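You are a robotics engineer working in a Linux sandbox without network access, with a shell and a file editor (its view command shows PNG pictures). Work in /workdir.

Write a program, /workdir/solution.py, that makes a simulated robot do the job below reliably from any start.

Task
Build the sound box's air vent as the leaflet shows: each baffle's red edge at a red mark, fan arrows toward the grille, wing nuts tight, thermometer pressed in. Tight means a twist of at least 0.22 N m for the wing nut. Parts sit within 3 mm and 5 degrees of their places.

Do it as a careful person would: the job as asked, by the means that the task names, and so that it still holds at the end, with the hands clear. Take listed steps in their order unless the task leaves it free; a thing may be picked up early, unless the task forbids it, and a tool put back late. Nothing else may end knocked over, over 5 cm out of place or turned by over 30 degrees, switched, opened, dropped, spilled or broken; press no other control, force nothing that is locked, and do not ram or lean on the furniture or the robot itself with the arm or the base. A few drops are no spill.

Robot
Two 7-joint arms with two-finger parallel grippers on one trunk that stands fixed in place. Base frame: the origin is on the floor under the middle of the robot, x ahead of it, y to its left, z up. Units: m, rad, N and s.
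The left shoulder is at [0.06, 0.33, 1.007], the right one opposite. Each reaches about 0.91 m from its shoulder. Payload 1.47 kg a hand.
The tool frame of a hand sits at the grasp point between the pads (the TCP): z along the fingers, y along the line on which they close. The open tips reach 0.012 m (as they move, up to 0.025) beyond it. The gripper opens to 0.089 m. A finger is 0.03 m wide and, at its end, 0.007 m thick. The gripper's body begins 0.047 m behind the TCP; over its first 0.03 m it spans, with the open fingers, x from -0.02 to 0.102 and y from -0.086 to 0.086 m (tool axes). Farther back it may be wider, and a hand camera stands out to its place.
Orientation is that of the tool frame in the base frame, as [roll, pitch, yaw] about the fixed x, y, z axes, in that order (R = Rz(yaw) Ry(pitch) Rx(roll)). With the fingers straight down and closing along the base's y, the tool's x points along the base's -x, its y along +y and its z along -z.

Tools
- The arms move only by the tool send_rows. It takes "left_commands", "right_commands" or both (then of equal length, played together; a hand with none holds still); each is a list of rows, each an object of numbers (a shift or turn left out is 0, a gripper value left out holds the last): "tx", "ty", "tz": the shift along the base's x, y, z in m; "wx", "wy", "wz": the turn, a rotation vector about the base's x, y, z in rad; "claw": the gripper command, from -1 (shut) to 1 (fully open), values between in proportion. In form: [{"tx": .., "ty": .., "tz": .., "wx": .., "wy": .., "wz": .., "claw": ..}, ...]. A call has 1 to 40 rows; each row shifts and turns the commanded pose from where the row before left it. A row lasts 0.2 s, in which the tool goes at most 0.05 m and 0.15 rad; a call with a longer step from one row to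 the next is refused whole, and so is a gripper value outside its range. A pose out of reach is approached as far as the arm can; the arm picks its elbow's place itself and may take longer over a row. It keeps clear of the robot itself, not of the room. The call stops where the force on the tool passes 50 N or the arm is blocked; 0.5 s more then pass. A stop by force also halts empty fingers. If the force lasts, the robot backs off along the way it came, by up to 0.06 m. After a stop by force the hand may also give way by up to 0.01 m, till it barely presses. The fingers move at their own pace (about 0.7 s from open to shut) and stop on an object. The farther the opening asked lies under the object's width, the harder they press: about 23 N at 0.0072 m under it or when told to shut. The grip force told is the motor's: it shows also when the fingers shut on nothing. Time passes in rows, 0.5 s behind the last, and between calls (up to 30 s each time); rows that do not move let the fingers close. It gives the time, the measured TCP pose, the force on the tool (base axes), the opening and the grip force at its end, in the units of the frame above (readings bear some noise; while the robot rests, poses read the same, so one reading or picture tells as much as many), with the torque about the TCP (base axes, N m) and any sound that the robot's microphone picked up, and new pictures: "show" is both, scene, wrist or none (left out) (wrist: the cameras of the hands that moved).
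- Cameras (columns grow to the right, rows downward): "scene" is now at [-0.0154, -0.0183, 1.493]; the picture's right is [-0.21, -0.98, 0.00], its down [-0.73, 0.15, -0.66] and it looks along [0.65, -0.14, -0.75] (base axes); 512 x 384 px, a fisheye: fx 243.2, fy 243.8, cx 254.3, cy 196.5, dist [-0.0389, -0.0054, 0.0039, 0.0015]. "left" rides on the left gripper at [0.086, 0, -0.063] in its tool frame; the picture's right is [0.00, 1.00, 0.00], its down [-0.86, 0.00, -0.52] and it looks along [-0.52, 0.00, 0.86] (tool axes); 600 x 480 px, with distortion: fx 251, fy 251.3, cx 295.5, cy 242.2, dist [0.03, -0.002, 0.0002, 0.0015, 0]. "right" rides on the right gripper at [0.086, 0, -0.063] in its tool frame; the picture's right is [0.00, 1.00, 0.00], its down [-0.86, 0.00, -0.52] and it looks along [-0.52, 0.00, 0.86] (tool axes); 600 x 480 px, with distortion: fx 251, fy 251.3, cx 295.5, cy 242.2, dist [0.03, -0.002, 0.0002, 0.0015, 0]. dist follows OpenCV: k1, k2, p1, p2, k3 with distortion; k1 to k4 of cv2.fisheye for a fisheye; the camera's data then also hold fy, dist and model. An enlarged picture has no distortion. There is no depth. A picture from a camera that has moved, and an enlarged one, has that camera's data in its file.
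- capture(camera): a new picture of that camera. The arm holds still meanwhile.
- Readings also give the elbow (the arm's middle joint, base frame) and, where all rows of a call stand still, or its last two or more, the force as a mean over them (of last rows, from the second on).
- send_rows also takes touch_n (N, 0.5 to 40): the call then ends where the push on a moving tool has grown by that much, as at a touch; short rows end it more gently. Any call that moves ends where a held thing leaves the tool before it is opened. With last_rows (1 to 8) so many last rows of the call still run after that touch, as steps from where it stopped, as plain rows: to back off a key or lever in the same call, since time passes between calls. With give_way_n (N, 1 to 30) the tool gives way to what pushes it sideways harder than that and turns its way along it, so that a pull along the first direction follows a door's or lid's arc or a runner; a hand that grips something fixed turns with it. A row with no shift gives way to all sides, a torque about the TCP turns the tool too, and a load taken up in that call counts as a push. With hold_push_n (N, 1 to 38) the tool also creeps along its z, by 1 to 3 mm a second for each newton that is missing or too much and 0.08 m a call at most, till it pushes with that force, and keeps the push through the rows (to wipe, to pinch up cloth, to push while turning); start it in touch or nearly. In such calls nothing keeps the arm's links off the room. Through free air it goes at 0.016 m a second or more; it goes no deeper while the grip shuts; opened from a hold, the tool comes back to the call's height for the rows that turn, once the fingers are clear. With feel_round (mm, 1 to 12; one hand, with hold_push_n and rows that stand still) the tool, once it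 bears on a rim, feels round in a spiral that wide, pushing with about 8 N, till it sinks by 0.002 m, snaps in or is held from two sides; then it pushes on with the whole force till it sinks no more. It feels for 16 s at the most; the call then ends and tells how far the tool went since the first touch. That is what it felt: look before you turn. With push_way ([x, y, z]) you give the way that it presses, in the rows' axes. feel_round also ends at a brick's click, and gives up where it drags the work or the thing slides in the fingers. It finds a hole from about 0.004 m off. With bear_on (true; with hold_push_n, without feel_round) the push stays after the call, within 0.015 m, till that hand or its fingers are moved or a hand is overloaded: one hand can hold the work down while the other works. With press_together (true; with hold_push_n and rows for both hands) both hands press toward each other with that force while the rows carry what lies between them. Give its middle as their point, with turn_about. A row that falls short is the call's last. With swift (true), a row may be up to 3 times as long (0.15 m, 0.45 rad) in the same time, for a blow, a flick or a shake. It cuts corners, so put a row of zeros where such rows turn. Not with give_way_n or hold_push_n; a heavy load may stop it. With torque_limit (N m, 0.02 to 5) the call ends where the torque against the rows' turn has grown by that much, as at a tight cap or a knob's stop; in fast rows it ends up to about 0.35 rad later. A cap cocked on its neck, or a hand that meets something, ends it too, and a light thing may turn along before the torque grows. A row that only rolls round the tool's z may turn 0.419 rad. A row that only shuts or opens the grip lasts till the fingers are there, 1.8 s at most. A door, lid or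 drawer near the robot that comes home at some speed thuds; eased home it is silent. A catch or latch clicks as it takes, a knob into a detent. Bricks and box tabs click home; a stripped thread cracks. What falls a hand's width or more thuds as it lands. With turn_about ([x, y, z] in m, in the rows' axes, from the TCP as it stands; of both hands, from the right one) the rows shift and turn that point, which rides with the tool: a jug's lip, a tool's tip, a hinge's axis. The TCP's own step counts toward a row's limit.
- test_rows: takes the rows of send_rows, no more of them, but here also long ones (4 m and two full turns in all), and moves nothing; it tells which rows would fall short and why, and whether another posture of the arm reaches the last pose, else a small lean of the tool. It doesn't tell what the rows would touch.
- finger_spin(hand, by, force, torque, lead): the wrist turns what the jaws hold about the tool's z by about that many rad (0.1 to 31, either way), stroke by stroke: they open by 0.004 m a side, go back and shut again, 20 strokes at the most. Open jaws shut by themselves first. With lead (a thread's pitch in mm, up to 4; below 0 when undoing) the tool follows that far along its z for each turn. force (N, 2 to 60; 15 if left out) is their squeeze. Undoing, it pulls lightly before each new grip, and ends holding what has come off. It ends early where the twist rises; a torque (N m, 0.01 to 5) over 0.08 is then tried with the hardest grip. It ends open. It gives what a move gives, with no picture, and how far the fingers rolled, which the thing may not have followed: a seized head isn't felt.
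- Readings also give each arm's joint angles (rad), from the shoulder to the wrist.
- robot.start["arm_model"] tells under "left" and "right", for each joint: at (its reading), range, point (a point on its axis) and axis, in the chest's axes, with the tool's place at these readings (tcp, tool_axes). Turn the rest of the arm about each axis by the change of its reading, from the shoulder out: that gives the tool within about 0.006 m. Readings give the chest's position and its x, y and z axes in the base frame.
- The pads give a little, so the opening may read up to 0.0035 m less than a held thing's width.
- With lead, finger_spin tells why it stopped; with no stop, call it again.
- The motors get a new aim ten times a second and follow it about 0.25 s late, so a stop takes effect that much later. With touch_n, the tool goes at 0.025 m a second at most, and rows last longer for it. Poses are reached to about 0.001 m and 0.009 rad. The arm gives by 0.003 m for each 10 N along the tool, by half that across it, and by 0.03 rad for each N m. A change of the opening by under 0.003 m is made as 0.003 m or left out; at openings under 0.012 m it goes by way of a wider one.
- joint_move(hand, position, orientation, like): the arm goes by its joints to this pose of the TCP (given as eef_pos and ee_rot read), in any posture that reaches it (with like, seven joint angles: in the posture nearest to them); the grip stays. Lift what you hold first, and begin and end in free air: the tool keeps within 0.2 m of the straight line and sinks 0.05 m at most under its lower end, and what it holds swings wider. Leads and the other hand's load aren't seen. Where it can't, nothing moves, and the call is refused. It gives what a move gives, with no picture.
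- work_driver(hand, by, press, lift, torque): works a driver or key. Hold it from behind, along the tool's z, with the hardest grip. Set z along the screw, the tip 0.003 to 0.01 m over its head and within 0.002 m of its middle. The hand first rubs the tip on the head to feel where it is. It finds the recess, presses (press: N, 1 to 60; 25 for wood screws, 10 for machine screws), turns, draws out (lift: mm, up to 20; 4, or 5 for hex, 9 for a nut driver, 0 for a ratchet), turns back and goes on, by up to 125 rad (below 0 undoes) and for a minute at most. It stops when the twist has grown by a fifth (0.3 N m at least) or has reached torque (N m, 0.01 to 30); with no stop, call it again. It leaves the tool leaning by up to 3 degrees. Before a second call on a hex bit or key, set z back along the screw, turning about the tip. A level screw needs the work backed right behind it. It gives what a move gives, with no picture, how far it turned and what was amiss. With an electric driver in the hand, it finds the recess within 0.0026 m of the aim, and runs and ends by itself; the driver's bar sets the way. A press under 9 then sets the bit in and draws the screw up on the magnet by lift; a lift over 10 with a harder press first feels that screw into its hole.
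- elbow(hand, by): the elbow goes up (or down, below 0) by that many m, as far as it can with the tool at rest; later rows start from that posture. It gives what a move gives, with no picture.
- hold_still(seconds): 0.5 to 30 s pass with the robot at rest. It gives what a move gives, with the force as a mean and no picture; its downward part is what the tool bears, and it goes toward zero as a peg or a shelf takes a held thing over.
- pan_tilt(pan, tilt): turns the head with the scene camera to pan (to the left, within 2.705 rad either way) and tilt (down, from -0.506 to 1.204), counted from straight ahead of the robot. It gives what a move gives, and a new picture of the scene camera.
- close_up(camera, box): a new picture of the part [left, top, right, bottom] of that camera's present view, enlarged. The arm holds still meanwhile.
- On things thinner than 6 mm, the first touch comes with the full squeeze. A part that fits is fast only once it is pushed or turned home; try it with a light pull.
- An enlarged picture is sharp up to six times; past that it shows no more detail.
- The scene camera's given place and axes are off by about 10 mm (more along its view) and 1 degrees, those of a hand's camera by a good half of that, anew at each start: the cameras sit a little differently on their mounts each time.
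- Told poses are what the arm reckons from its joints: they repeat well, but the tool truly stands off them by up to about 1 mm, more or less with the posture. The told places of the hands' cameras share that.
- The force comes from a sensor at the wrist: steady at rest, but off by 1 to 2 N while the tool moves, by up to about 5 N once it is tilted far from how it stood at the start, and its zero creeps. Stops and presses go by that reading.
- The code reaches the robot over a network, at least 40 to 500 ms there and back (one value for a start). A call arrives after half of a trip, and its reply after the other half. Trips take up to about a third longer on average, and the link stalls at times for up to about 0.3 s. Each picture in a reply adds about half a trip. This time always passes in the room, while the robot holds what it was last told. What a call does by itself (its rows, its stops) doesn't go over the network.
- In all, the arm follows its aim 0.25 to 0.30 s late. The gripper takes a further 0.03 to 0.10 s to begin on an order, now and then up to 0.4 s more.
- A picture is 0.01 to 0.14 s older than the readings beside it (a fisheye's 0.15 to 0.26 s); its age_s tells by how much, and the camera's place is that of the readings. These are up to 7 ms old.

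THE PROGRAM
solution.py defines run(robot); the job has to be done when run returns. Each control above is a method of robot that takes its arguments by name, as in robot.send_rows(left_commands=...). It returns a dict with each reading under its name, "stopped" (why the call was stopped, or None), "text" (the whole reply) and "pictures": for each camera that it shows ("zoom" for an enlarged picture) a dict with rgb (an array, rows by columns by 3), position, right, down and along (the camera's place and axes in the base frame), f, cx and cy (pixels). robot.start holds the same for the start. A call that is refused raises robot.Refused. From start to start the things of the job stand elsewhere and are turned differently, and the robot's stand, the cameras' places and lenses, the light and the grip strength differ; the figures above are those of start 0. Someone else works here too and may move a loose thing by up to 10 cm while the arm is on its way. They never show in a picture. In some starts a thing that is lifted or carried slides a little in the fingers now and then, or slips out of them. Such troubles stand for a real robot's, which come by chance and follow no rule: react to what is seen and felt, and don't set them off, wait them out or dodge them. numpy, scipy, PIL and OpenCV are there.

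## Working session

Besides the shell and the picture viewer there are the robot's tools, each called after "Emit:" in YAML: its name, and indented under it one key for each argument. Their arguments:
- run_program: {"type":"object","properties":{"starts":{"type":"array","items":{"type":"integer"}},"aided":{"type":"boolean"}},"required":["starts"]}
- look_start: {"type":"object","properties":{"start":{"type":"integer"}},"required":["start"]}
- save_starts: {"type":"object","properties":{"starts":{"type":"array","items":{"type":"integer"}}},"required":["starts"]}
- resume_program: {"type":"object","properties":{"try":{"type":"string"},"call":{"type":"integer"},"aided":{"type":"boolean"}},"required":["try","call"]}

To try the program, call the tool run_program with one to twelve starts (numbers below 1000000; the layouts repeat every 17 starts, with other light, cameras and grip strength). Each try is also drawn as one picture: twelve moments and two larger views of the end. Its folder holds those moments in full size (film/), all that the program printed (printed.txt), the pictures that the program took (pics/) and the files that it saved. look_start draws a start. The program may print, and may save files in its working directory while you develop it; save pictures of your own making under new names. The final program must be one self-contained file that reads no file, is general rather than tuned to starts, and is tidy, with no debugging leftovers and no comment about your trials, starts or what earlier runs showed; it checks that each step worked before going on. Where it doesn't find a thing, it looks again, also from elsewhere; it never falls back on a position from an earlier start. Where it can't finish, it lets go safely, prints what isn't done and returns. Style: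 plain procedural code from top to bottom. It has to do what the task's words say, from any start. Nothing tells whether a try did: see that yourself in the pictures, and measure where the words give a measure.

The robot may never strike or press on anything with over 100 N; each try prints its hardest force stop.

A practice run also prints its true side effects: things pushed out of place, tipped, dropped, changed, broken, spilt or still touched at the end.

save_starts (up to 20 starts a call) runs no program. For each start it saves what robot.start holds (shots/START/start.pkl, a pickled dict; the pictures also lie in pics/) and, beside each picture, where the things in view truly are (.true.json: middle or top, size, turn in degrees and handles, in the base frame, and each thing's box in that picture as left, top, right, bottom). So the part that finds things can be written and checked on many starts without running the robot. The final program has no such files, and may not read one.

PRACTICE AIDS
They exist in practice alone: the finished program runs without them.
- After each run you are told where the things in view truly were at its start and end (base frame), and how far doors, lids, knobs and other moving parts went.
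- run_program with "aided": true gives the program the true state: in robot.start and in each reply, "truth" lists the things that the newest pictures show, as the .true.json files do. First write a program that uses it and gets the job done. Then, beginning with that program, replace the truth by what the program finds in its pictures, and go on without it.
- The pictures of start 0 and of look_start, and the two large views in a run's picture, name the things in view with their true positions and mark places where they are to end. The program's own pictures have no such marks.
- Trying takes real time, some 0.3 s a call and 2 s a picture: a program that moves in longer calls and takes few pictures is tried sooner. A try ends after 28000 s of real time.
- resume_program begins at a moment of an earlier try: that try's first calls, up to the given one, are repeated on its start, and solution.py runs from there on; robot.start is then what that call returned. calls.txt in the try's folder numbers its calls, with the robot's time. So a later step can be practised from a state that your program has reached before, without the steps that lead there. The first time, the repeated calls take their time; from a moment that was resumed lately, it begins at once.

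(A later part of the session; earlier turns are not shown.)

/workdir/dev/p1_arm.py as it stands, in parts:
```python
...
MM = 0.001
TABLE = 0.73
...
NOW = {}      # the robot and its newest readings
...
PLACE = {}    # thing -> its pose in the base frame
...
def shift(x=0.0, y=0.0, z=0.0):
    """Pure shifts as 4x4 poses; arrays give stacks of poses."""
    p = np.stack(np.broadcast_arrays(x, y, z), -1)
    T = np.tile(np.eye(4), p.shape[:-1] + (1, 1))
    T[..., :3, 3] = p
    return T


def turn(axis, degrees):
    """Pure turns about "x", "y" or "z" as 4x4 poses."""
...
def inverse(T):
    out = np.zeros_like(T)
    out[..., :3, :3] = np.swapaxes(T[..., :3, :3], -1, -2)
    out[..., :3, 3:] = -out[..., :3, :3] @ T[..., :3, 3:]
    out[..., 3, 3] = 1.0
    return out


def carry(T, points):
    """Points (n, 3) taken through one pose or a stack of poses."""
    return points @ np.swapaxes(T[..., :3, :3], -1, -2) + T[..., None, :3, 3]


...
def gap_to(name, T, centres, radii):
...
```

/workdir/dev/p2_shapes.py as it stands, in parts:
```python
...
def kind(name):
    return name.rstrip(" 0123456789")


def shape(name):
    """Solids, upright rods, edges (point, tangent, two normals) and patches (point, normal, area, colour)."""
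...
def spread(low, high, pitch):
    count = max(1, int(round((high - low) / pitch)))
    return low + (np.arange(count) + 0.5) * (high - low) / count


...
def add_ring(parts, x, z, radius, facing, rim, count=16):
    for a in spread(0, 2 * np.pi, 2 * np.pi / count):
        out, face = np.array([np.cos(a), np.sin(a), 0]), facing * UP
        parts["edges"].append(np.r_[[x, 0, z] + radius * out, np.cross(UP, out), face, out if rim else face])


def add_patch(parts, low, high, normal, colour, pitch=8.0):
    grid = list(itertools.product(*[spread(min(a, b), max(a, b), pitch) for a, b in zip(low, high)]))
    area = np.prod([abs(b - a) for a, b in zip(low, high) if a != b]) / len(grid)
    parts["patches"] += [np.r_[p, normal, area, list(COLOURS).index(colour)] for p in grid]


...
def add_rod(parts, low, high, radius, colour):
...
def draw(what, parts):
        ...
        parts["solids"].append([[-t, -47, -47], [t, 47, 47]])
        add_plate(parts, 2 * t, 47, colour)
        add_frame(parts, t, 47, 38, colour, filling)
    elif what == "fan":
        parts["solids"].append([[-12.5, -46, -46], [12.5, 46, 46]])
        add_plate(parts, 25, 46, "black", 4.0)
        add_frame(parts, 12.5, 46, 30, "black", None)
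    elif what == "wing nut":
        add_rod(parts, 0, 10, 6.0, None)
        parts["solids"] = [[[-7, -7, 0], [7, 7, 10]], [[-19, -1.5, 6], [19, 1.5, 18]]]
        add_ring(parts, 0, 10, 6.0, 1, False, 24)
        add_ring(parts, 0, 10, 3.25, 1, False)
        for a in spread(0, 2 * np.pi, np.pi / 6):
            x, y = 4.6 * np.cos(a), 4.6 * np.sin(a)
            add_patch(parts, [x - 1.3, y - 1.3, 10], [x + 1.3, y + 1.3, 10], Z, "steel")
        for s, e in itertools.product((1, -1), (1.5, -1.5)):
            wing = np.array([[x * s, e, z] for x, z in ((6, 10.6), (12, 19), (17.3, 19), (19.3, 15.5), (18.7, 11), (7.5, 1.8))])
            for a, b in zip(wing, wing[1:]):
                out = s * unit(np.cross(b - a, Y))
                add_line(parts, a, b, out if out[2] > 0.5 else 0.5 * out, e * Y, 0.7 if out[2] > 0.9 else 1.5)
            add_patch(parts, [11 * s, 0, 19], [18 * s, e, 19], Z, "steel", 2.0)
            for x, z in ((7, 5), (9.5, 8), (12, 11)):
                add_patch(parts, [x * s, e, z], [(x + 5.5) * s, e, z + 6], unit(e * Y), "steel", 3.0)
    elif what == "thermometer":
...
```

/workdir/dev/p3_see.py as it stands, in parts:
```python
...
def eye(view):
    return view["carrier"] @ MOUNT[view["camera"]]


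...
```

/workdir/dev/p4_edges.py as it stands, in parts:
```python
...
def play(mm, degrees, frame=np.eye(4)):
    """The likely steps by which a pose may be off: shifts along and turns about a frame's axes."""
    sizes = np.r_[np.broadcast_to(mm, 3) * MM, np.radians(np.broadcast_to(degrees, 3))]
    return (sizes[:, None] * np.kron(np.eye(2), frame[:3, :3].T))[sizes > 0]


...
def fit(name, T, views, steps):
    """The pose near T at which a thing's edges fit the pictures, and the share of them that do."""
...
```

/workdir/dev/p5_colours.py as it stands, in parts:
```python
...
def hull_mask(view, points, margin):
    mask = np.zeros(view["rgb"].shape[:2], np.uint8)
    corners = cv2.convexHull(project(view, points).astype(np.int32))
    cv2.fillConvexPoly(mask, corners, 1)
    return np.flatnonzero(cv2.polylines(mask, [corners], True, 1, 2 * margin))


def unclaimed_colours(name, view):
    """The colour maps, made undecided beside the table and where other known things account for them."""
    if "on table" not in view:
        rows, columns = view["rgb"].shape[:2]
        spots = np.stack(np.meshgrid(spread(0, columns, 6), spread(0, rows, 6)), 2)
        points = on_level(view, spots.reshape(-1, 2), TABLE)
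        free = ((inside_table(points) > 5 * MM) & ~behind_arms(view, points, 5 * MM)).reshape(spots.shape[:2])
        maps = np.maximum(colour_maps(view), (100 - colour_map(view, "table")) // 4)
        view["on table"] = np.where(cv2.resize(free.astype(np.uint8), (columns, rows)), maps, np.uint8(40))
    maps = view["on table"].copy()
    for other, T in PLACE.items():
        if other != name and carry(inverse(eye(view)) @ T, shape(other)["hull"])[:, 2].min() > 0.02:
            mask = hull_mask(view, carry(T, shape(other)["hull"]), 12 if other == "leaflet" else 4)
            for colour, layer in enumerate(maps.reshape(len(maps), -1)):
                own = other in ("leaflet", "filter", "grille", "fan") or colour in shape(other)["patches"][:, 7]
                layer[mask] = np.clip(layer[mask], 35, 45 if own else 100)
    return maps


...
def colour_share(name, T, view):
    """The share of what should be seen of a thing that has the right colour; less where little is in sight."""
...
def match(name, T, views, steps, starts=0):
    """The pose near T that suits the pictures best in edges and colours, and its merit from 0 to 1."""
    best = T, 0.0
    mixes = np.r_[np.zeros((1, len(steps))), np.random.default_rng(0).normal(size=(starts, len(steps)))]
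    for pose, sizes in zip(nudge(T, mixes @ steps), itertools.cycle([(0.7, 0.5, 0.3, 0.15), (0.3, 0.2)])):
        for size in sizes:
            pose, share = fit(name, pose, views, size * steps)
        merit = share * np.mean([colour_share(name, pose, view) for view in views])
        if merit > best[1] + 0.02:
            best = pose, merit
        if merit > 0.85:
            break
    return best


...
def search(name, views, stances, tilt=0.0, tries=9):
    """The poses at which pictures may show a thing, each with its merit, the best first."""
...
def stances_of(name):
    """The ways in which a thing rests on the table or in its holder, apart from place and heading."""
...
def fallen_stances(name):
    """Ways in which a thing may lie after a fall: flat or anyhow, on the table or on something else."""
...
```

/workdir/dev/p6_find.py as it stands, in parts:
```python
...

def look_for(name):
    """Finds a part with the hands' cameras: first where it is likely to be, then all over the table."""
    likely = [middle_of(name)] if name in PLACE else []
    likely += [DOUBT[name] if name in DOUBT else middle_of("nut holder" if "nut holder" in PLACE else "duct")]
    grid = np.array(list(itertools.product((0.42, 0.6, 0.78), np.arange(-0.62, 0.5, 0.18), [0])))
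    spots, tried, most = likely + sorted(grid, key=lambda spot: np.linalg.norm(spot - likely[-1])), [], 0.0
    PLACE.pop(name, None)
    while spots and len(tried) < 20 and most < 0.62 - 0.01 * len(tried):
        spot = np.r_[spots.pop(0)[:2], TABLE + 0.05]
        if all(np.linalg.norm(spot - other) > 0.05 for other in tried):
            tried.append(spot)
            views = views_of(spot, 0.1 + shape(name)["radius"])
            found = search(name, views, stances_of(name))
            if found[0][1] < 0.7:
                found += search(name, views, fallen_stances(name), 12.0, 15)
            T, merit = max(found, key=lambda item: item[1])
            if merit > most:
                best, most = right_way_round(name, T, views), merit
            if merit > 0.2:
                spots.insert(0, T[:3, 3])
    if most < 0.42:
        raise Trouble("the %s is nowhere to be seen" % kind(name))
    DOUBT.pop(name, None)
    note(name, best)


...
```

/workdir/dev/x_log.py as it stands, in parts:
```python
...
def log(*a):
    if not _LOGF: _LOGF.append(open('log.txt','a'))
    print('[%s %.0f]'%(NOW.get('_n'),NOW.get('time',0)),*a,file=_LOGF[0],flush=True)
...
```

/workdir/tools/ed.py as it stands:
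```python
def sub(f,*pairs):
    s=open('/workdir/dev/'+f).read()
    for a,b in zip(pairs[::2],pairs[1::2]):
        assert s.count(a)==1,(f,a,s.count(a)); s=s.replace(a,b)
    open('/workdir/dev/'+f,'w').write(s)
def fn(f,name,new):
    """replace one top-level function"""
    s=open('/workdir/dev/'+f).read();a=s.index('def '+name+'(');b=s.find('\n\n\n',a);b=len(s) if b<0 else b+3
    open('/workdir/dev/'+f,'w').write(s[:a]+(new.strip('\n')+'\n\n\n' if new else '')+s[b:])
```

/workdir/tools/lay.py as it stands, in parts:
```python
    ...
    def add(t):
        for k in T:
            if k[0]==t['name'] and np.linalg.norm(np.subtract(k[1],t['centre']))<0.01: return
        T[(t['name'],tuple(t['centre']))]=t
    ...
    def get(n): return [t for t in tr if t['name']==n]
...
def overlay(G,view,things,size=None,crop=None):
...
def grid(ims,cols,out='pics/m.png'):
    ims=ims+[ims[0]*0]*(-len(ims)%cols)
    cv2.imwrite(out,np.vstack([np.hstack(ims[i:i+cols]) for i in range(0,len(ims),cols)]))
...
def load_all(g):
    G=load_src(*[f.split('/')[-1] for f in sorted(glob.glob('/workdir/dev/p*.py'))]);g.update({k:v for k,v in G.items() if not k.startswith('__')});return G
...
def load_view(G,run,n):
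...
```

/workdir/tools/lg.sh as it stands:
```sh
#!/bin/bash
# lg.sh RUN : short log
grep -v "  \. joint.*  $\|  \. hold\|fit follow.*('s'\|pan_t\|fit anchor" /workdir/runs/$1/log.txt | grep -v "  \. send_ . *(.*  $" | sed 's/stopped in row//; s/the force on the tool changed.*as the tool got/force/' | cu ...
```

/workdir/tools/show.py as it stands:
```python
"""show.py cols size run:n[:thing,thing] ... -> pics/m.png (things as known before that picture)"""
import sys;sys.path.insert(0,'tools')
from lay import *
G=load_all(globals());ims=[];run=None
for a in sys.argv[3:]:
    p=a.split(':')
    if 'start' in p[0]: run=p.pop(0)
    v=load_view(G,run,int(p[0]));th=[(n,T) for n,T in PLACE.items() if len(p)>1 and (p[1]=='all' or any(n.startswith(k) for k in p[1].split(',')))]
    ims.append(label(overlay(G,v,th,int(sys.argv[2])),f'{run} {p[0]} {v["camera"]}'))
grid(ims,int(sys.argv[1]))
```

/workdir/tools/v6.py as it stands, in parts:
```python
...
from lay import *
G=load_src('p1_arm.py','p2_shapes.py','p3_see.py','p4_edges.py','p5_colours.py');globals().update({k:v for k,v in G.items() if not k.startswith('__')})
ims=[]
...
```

View /workdir/pics/m.png

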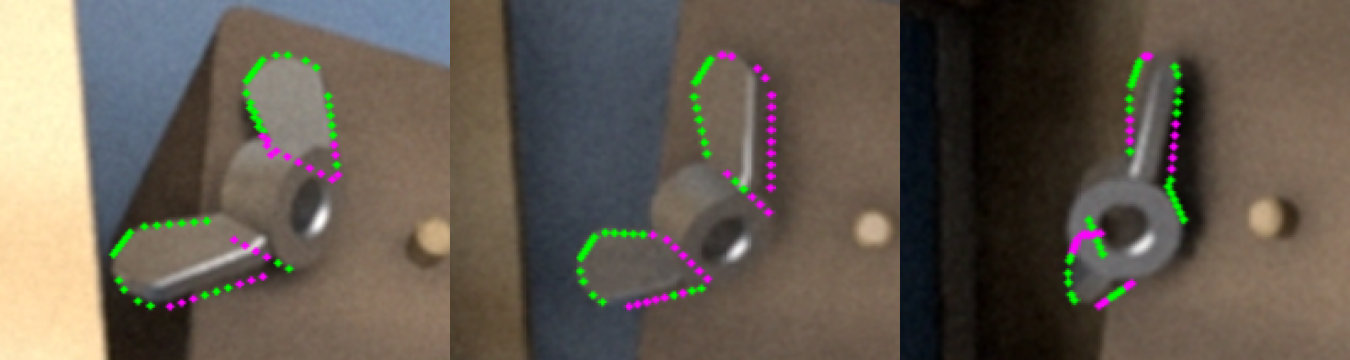

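```bash
cd /workdir; export OMP_NUM_THREADS=1; cat tools/relook.py; cp -r dev dev_029; python3 - <<'E'
import sys;sys.path.insert(0,'tools')
from ed import *
sub('p2_shapes.py','''        add_rod(parts, 0, 10, 6.0, None)
        parts["solids"] = [[[-7, -7, 0], [7, 7, 10]], [[-19, -1.5, 6], [19, 1.5, 18]]]
        add_ring(parts, 0, 10, 6.0, 1, False, 24)
        add_ring(parts, 0, 10, 3.25, 1, False)
        for a in spread(0, 2 * np.pi, np.pi / 6):
            x, y = 4.6 * np.cos(a), 4.6 * np.sin(a)
            add_patch(parts, [x - 1.3, y - 1.3, 10], [x + 1.3, y + 1.3, 10], Z, "steel")
''','''        add_rod(parts, 0, 10, 6.5, "steel")
        parts["solids"] = [[[-7, -7, 0], [7, 7, 10]], [[-19, -1.5, 6], [19, 1.5, 18]]]
        parts["screens"] += [[[-a, -b, 0.5], [a, b, 9.5]] for a, b in ((5.5, 2.5), (4.3, 4.3), (2.5, 5.5))]
        for z, radius, facing in ((10, 6.0, 1), (0, 7.1, -1)):
            add_ring(parts, 0, z, radius, facing, True, 24)
            add_ring(parts, 0, z, 3.25, facing, False)
            for a in spread(0, 2 * np.pi, np.pi / 6):
                x, y = 4.6 * np.cos(a), 4.6 * np.sin(a)
                add_patch(parts, [x - 1.3, y - 1.3, z], [x + 1.3, y + 1.3, z], facing * Z, "steel")
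''')
E
cat > /tmp/d2.py <<'E'
import sys;sys.path.insert(0,'tools')
from lay import *
G=load_all(globals());ims=[]
for run,ns,T in (('029_start56',(488,491,494),shift(.7124,-.2381,.7953)@turn('z',150.)@turn('x',120.)),('029_start60',(527,),None),('029_start60',(324,),None),('029_start60',(347,),None)):
    V=[load_view(G,run,n) for n in ns]
    n='wing nut 1';T=PLACE[n] if T is None else T
    T,m=match(n,T,V,play(3,15) if len(V)>1 else play((2,2,1),4),40);print(m,T[:3,3],Rotation.from_matrix(T[:3,:3]).as_euler('xyz',degrees=True),np.degrees(np.arccos(T[2,2])))
    print([round(float(colour_share(n,T,v)),2) for v in V],[round(float(fit(n,T,[v],play(.2,.2))[1]),2) for v in V])
    ims+=[overlay(G,v,[(n,T)],450,1.3) for v in V]
grid(ims,3)
E
python3 /tmp/d2.py
```

```text
"""relook.py GLOB: redo the logged nut searches with the present code"""
import sys,time,glob,re;sys.path.insert(0,'tools')
from lay import *
G=load_all(globals())
for d in sorted(glob.glob('runs/'+sys.argv[1])):
    done=set()
    for l in open(d+'/log.txt'):
        m=re.search(r'SEARCH (wing nut \d) \[(\d+), (\d+), (\d+)\] (\[.*?\])',l)
        if m and m.group(2) not in done:
            done.add(m.group(2));V=[load_view(G,d[5:],int(n)) for n in m.groups()[1:4]];t=time.time();name=m.group(1)
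            f=search(name,V,stances_of(name));T=f[0][0];c=carry(T,np.array([[0,0,.0095]]))[0]
            L=[x['centre'] for x in NOW.get('truth') or [] if x['name']=='wing nut']
            print(d,m.group(2),m.group(5),['%.2f'%m for _,m in f],np.round(1e3*min([c-x for x in L],key=np.linalg.norm),1) if L else '','%.0fs'%(time.time()-t),flush=True)
0.3564319111252956 [ 0.7123482  -0.23478803  0.80028655] [128.01301052  10.14464651 150.01657754] 127.31614238910164
[0.38, 0.41, 0.9] [0.66, 0.61, 0.62]
0.8985506175220876 [ 0.60519268 -0.02460207  0.74018632] [116.67591513  -0.36290845 -95.77946494] 116.67533769256882
[1.0] [0.91]
0.8905108427479319 [ 0.7477766  -0.30218859  0.78954063] [ -1.20382172   0.7417131  177.40694084] 1.4139462883564342
[1.0] [0.89]
0.8759124087591241 [ 5.59344758e-01 -3.49969884e-04  7.30024803e-01] [-0.3234461   1.12298432 89.43431581] 1.1686307208717883
[1.0] [0.88]
```

View /workdir/pics/m.png

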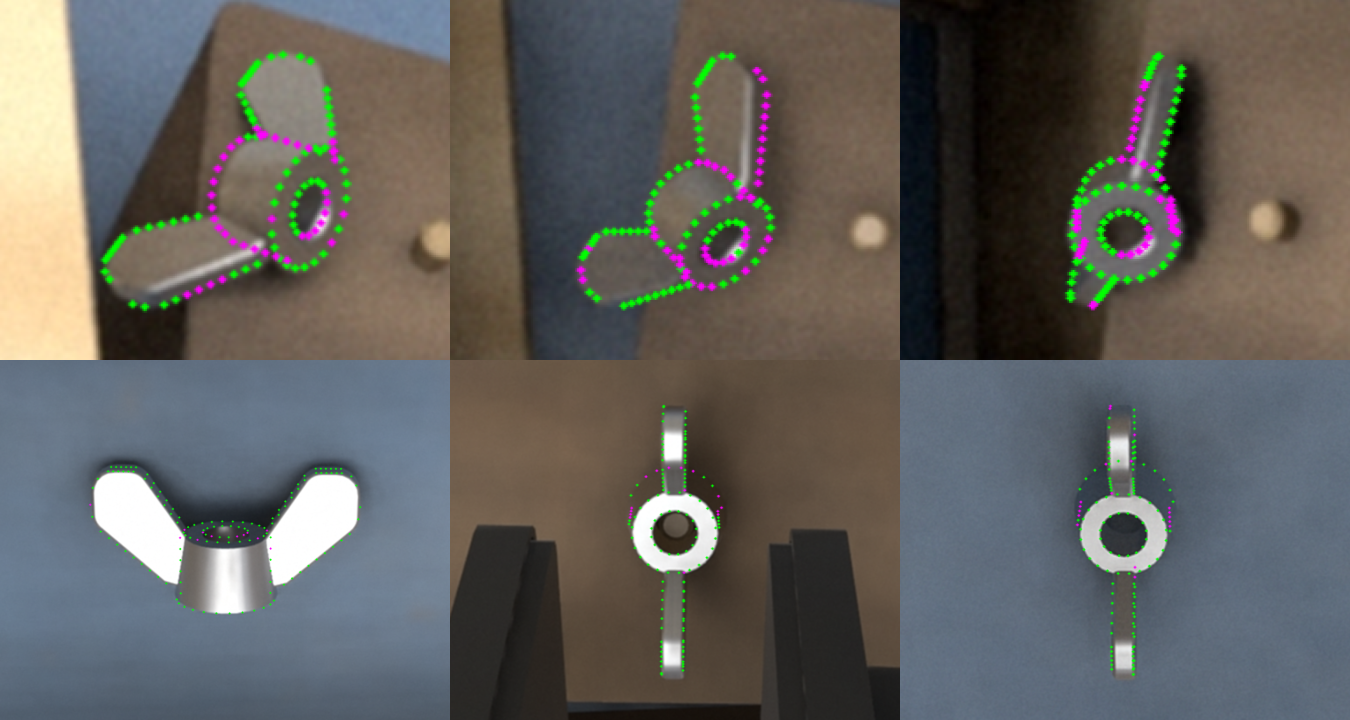

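```bash
cd /workdir; export OMP_NUM_THREADS=1; python3 - <<'E'
import sys;sys.path.insert(0,'tools')
from ed import *
sub('p5_colours.py','merit = share * np.mean([colour_share(name, pose, view) for view in views])','merit = share * max(colour_share(name, pose, view) for view in views)')
sub('p6_find.py','''def look_for(name):''','''def best_find(name, views):
    """The pose at which pictures show a part best, and its merit. The leaflet's drawings do not count."""
    found = [(np.eye(4), 0.0)]
    for stances, tilt, tries in ((stances_of(name), 0.0, 9), (fallen_stances(name), 12.0, 15)):
        for T, merit in search(name, views, stances, tilt, tries) if found[0][1] < 0.7 else ():
            hull = carry(T, shape(name)["hull"])
            drawn = "leaflet" in PLACE and gap_to("leaflet", PLACE["leaflet"], hull[None], 0.01)[0] < 0
            if hull[:, 2].min() > TABLE - 6 * MM and not drawn:
                found = sorted(found + [(T, merit)], key=lambda item: -item[1])
    if 0.2 < found[0][1] < 0.7:
        found.append(match(name, found[0][0], views, play(3, 12), 30))
    return max(found, key=lambda item: item[1])


def look_for(name):''','''            found = search(name, views, stances_of(name))
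            if found[0][1] < 0.7:
                found += search(name, views, fallen_stances(name), 12.0, 15)
            T, merit = max(found, key=lambda item: item[1])
''','''            T, merit = best_find(name, views)
''')
E
cat > tools/relook.py <<'E'
"""relook.py GLOB [MAX]: redo the logged close searches with the present code"""
import sys,time,glob,re;sys.path.insert(0,'tools')
from lay import *
G=load_all(globals());N={'wing nut':('wing nut',.0095),'thermometer':('dial thermometer',-.033),'fan':('fan',0),'grille':('green grille',0),'filter':('dust filter',0),'baffle':('baffle board',0),'lid':('duct lid',.0165)}
for d in sorted(glob.glob('runs/'+sys.argv[1])):
    done=set();out=[]
    for l in open(d+'/log.txt'):
        m=re.search(r'SEARCH ([a-z 0-9]+?) \[(\d+), (\d+), (\d+)\] \[.(....)',l)
        if m and m.group(2) not in done and len(done)<int((sys.argv+[99])[2]):
            done.add(m.group(2));V=[load_view(G,d[5:],int(n)) for n in m.groups()[1:4]];t=time.time();name=m.group(1);tn,z=N[kind(name)]
            T,me=best_find(name,V);c=carry(T,np.array([[0,0,z]]))[0]
            L=[x for x in NOW.get('truth') or [] if x['name']==tn];x=min(L,key=lambda x:np.linalg.norm(c-x['centre']),default=None)
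            out.append('%s%s:%s>%.2f(%s)'%(name[0],m.group(2),m.group(5),me,'%.0fmm %.0f/%.0f'%(1e3*np.linalg.norm(c-x['centre']),np.degrees(np.arccos(min(T[2,2],1))),x['tilt']) if x else '-'))
    print(d[5:],*out,flush=True)
E
(timeout 570 python3 tools/relook.py '029_start56' 14 > /tmp/fa.txt 2>&1 &) ; timeout 570 python3 tools/relook.py '029_start*[13579]' 3; sleep 1; cat /tmp/fa.txt
```

```text
029_start51 w59:0.90>0.89(2mm 0/0) w71:0.89>0.87(1mm 0/0)
029_start53 l58:0.96>0.98(1mm 0/0) w71:0.87>0.88(1mm 0/0) w83:0.87>0.85(1mm 0/0)
029_start55 w59:0.19>0.00(1051mm 0/0) w72:0.40>0.00(1051mm 0/0) w85:0.46>0.29(10mm 85/0)
029_start57 w60:0.92>0.89(1mm 0/0) w73:0.90>0.88(1mm 0/0)
029_start59 w57:0.90>0.88(1mm 0/0) w68:0.86>0.84(1mm 0/0)
029_start63 w59:0.89>0.88(0mm 0/0) w71:0.89>0.88(1mm 0/0)
029_start65 w59:0.90>0.86(0mm 0/0) w72:0.89>0.87(0mm 0/0)
029_start67 w57:0.91>0.88(1mm 0/0) w69:0.87>0.88(1mm 0/0)
```

```bash
cd /workdir; export OMP_NUM_THREADS=1; sleep 100; cat /tmp/fa.txt; grep "SEARCH" runs/029_start55/log.txt | grep "nut\|thermo\|rack" | cut -c1-165 | head -40; python3 tools/show.py 1 1300 029_start55:$(grep -m1 "SEARCH nut holder" runs/029_start55/log.txt | sed 's/.*holder \[\([0-9]*\)\].*/\1/')
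```

```text
029_start56 w60:0.83>0.82(1mm 0/0) w73:0.85>0.84(1mm 0/0) w488:0.30>0.55(1mm 127/126) w500:0.40>0.14(127mm 56/126) w512:0.10>0.40(11mm 102/126) w524:0.39>0.00(1087mm 0/126) w537:0.14>0.00(1087mm 0/126) w550:0.14>0.00(1087mm 0/126) w563:0.08>0.46(216mm 40/126) w575:0.06>0.15(83mm 0/126) w589:0.04>0.12(153mm 78/126) w603:0.00>0.23(145mm 6/126) w615:0.00>0.12(197mm 173/126) w627:0.03>0.21(232mm 119/126)
[53 100] SEARCH nut holder [53] ['0.61', '0.61', '0.61'] (642.3 -326.1 729.8 | 0.1 0.1 91.2)  17.2s
[53 100] SEARCH rack 1 [53] ['0.68', '0.68', '0.68'] (614.3 379.1 729.2 | -0.2 0.0 -60.9)  13.9s
[53 100] SEARCH rack 2 [53] ['0.63', '0.63', '0.63'] (530.9 -335.3 730.2 | -0.1 0.2 90.1)  12.1s
[53 100] SEARCH thermometer [53] ['0.61', '0.61', '0.61'] (812.7 -359.1 752.1 | 72.7 -0.0 118.2) ERR(0.9 0.0 0.4 yaw -1 tilt 73/73) 12.7s
[53 100] SEARCH thermometer [53] ['0.61', '0.61', '0.61'] (812.7 -359.1 752.1 | 72.7 -0.0 118.2) ERR(0.9 0.0 0.4 yaw -1 tilt 73/73) 13.0s
[65 147] SEARCH wing nut 1 [59, 62, 65] ['0.19', '0.19', '0.18'] (770.8 -252.6 738.2 | 112.0 0.0 -17.0) ERR(128.2 4.9 -64.3 yaw -18 tilt 112/0) 18.8s
[65 147] SEARCH wing nut 1 [59, 62, 65] ['0.44', '0.24', '0.24'] (731.7 -220.1 730.2 | -70.1 32.1 -168.3) ERR(91.8 36.8 -66.1 yaw 11 tilt 73/0) 36.5s
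[78 176] SEARCH wing nut 1 [72, 75, 78] ['0.40', '0.31', '0.00'] (733.1 -234.7 735.9 | 112.0 -0.0 -112.5) ERR(84.9 34.6 -66.7 yaw 67 tilt 112/0) 15.8s
[78 176] SEARCH wing nut 1 [72, 75, 78] ['0.49', '0.26', '0.21'] (751.4 -175.2 726.6 | 62.0 12.3 -116.5) ERR(103.5 93.7 -68.1 yaw 62 tilt 63/0) 35.7s
[91 204] SEARCH wing nut 1 [85, 88, 91] ['0.46', '0.37', '0.34'] (712.3 -249.4 737.5 | 112.0 -0.0 106.2) ERR(80.8 19.1 -65.1 yaw -75 tilt 112/0) 15.9s
[91 204] SEARCH wing nut 1 [85, 88, 91] ['0.47', '0.37', '0.34'] (727.8 -241.1 740.4 | -127.9 -6.8 76.2) ERR(80.6 27.4 -64.4 yaw 75 tilt 128/0) 33.0s
[103 234] SEARCH wing nut 1 [97, 100, 103] ['0.92', '0.92', '0.92'] (640.9 -320.7 789.1 | 0.0 0.0 -178.9) ERR(-0.1 0.3 -0.4 yaw 0 tilt 0/0) 16.5s
[116 256] SEARCH wing nut 2 [109, 113, 116] ['0.89', '0.17', '0.14'] (640.1 -265.6 789.5 | -0.0 0.0 1.2) ERR(0.1 0.4 -0.0 yaw 0 tilt 0/0) 9.6s
[585 1116] SEARCH thermometer [585] ['0.59', '0.59', '0.37'] (457.6 0.8 751.8 | 72.7 0.0 28.2) ERR(-0.3 -0.4 -0.0 yaw -3 tilt 73/73) 4.5s
[585 1116] SEARCH thermometer [585] ['0.59', '0.59', '0.37'] (457.6 0.8 751.8 | 72.7 0.0 28.2) ERR(-0.3 -0.4 -0.0 yaw -3 tilt 73/73) 3.2s
[596 1151] SEARCH thermometer [590, 593, 596] ['0.47', '0.47', '0.19'] (458.3 0.9 751.2 | 72.7 -0.0 28.2) ERR(0.4 -0.3 -0.6 yaw -3 tilt 73/73) 12.5s
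[596 1151] SEARCH thermometer [590, 593, 596] ['0.50', '0.49', '0.49'] (458.3 0.9 751.2 | 72.5 9.2 25.4) ERR(0.4 -0.3 -0.6 yaw -6 tilt 73/73) 11.1s
[608 1183] SEARCH thermometer [602, 605, 608] ['0.46', '0.44', '0.22'] (457.7 0.5 750.5 | 72.7 -0.0 28.8) ERR(-0.4 -0.9 -1.3 yaw -2 tilt 73/73) 7.1s
[608 1183] SEARCH thermometer [602, 605, 608] ['0.46', '0.45', '0.45'] (457.7 0.4 750.6 | 71.3 20.8 21.9) ERR(-0.4 -1.0 -1.3 yaw -9 tilt 73/73) 20.7s
[621 1218] SEARCH thermometer [615, 618, 621] ['0.54', '0.51', '0.51'] (457.6 1.1 751.8 | 72.9 -0.0 27.6) ERR(0.0 0.1 0.0 yaw -3 tilt 73/73) 7.6s
[621 1218] SEARCH thermometer [615, 618, 621] ['0.55', '0.55', '0.55'] (457.6 1.4 751.4 | 72.5 22.7 21.1) ERR(-0.3 0.4 0.3 yaw -10 tilt 74/73) 11.4s
[632 1252] SEARCH thermometer [626, 629, 632] ['0.50', '0.47', '0.47'] (457.6 1.3 751.5 | 72.8 0.0 29.2) ERR(-0.8 -0.2 -0.3 yaw -2 tilt 73/73) 5.4s
[632 1252] SEARCH thermometer [626, 629, 632] ['0.53', '0.52', '0.51'] (457.5 1.5 751.3 | -73.5 0.7 -151.3) ERR(-0.6 0.3 -0.1 yaw -2 tilt 74/73) 8.6s
[645 1283] SEARCH thermometer [639, 642, 645] ['0.44', '0.44', '0.25'] (457.9 0.5 751.8 | 72.8 0.0 28.7) ERR(-0.3 -0.9 0.0 yaw -2 tilt 73/73) 6.7s
[645 1283] SEARCH thermometer [639, 642, 645] ['0.48', '0.45', '0.44'] (457.9 0.7 751.7 | 73.6 11.5 25.0) ERR(-0.2 -0.4 0.6 yaw -6 tilt 74/73) 9.3s
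[656 1316] SEARCH thermometer [650, 653, 656] ['0.23', '0.23', '0.17'] (458.2 4.1 752.0 | 72.7 0.0 29.8) ERR(-0.5 2.4 0.2 yaw -1 tilt 73/73) 5.3s
[656 1316] SEARCH thermometer [650, 653, 656] ['0.20', '0.20', '0.18'] (457.3 13.9 757.3 | 14.4 -70.7 105.5) ERR(-1.7 11.7 4.8 yaw 75 tilt 71/73) 7.6s
[667 1344] SEARCH thermometer [661, 664, 667] ['0.22', '0.22', '0.20'] (457.2 1.8 751.6 | 72.8 -0.0 33.8) ERR(-3.3 -1.0 -0.2 yaw 3 tilt 73/73) 5.0s
[667 1344] SEARCH thermometer [661, 664, 667] ['0.24', '0.23', '0.21'] (457.8 9.1 747.4 | -30.5 -70.5 155.4) ERR(-2.6 6.5 -4.1 yaw -56 tilt 73/73) 5.7s
```

View /workdir/pics/m.png

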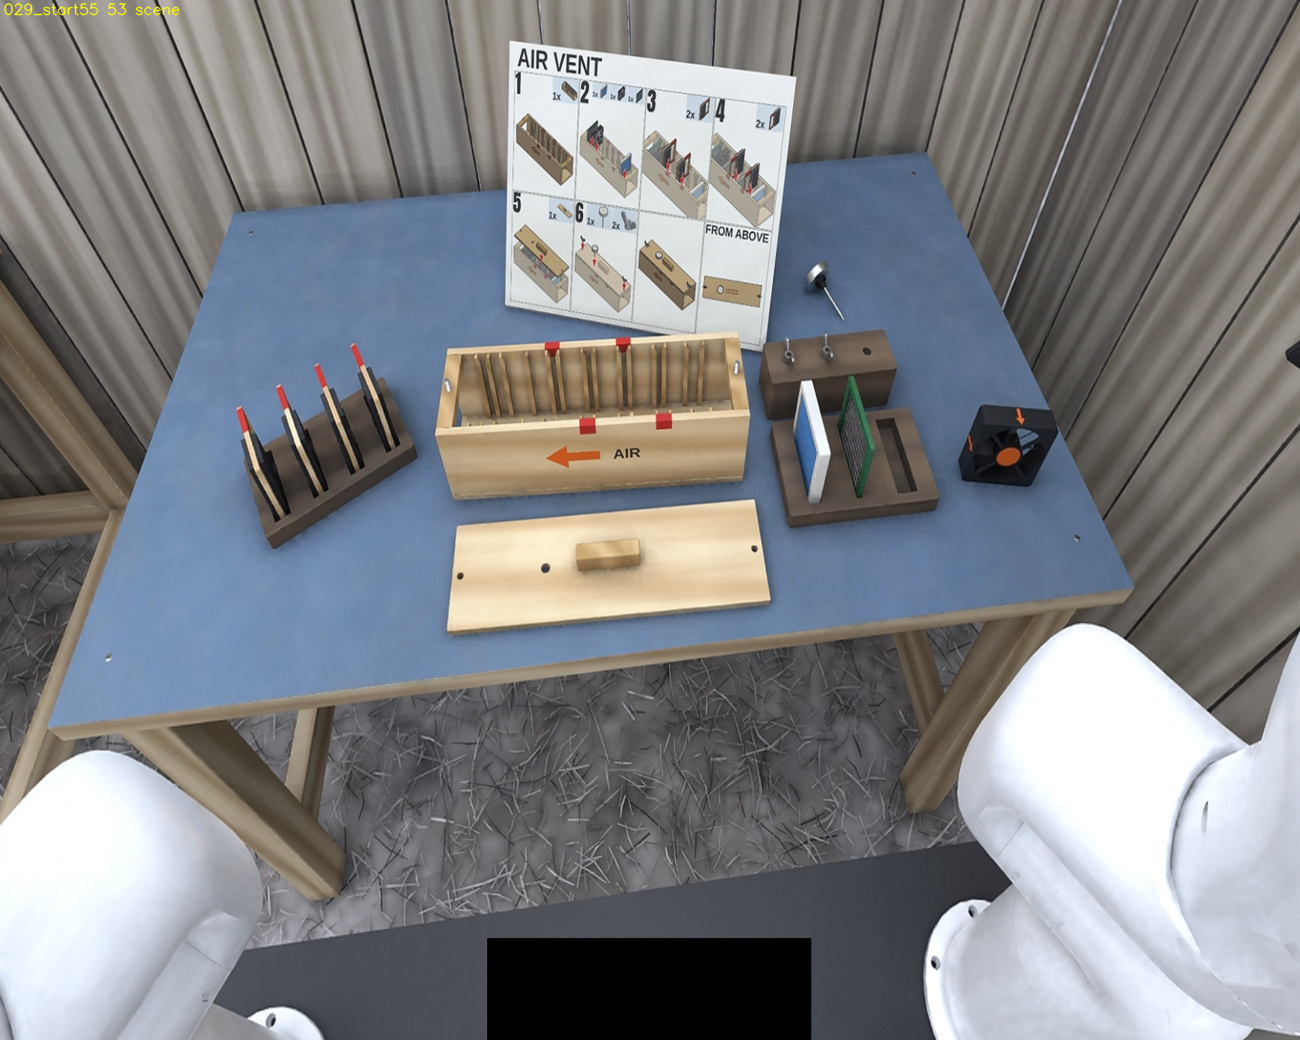

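```bash
cd /workdir; export OMP_NUM_THREADS=1; python3 - <<'E'
import sys;sys.path.insert(0,'tools')
from ed import *
sub('p5_colours.py','''        if other != name and carry(inverse(eye(view)) @ T, shape(other)["hull"])[:, 2].min() > 0.02:
            mask = hull_mask(view, carry(T, shape(other)["hull"]), 12 if other == "leaflet" else 4)
''','''        hull = carry(T, shape(other)["hull"])
        hull = hull[carry(inverse(eye(view)), hull)[:, 2] > 0.02]
        if other != name and len(hull):
            mask = hull_mask(view, hull, 12 if other == "leaflet" else 4)
''')
E
tools/lg.sh 029_start55 170 | awk '/STEP 10/{f=1} f' | grep -v "SEARCH\|  \. " | head -24; python3 tools/relook.py 029_start55 2
cat > /tmp/d2.py <<'E'
import sys;sys.path.insert(0,'tools')
from lay import *
G=load_all(globals());ims=[]
for run,ns in (('029_start55',(571,)),('029_start55',(590,593,596))):
    V=[load_view(G,run,n) for n in ns]
    n='thermometer';T=shift(.4578,.001,.7516)@turn('z',28.2)@turn('x',72.7)
    T,m=match(n,T,V,play((2,2,1),2),20);print(m,T[:3,3],Rotation.from_matrix(T[:3,:3]).as_euler('xyz',degrees=True),np.degrees(np.arccos(T[2,2])))
    print([round(float(colour_share(n,T,v)),2) for v in V],[round(float(fit(n,T,[v],play(.2,.2))[1]),2) for v in V])
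    ims+=[overlay(G,v,[(n,T)],400,1.3) for v in V]
grid(ims,4)
E
python3 /tmp/d2.py
```

```text
[537 1034] STEP 10 press_in_thermometer () real 1659 cpu 214 MB 270
[537 1034] PLAN  thermometer right to None cost 2.6 grasp (0.0 15.8 -2.8 | -0.0 -80.0 90.0) 9.3s
[545 1052] fit follow thermometer [('r', 545)] share 0.65 d (-0.9 -0.8 -0.3 | 0.4 0.0 -1.1) ERR(-0.3 -0.1 0.0 yaw -2 tilt 73/73)
[555 1074] fit sight_load thermometer [('r', 555)] share 0.70 d (-0.9 1.3 -1.6 | 0.3 0.3 0.8) ERR(-1.1 0.7 -0.7 yaw -0 tilt 81/81)
[555 1074] fit sight_load thermometer [('r', 555)] share 0.69 d (-0.0 0.1 5.8 | -0.1 -0.0 0.1) ERR(-1.1 0.9 -0.9 yaw -0 tilt 81/81)
[557 1082] LOWER thermometer -1.3
[559 1084] PLAN  thermometer left to duct cost 1.8 grasp (-2.4 13.6 8.0 | 180.0 -60.0 -80.0) 2.8s
[571 1102] fit follow thermometer [('l', 571)] share 0.31 d (-1.6 2.3 -0.2 | -0.0 -0.0 0.0) ERR(-0.7 0.1 -0.3 yaw -2 tilt 73/73)
[571 1102] FOLLOW thermometer False
[571 1102] TROUBLE the thermometer is not where it was
[667 1344] STEP 10 press_in_thermometer () real 2047 cpu 356 MB 274
[667 1344] PLAN  thermometer right to duct cost 1.9 grasp (-6.1 10.6 10.3 | 180.0 50.0 120.0) 1.1s
[674 1364] fit follow thermometer [('r', 674)] share 0.46 d (0.6 -0.5 -0.3 | -0.7 -0.4 1.5) ERR(-0.4 -0.7 -0.4 yaw -9 tilt 73/73)
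[685 1383] fit follow duct [('r', 685)] share 0.91 d (0.0 -0.8 0.1 | -0.3 0.1 -0.2) ERR(-0.1 0.5 0.1 yaw 0 tilt 0/0)
[688 1383] fit sight_load thermometer [('r', 686), ('l', 687), ('s', 688)] share 0.19 d (-0.4 0.7 -0.4 | 0.6 -0.5 -0.0) ERR(-0.5 0.7 0.2 yaw -31 tilt 1/2)
[688 1383] fit sight_load thermometer [('r', 686), ('l', 687), ('s', 688)] share 0.21 d (0.2 0.1 6.0 | -0.2 0.1 0.5) ERR(-0.4 0.8 0.2 yaw -30 tilt 1/2)
[690 1399] LOWER thermometer -3.0
[706 1434] fit follow thermometer [('l', 706)] share 0.88 d (1.7 -0.2 0.2 | 0.0 0.1 -0.1) ERR(0.3 0.4 0.0 yaw 29 tilt 0/0)
029_start55 w59:0.19>0.91(1mm 0/0) w72:0.40>0.81(1mm 0/0)
0.34514459026487254 [0.45730793 0.00213964 0.75082809] [71.65390198  0.2759746  27.12264645] 71.65412238123244
[0.38] [0.91]
0.4810959480025552 [0.45827319 0.00094429 0.75118476] [7.26847745e+01 2.06164706e-02 2.82651791e+01] 72.6847756272138
[0.81, 0.77, 0.79] [0.6, 0.56, 0.62]
```

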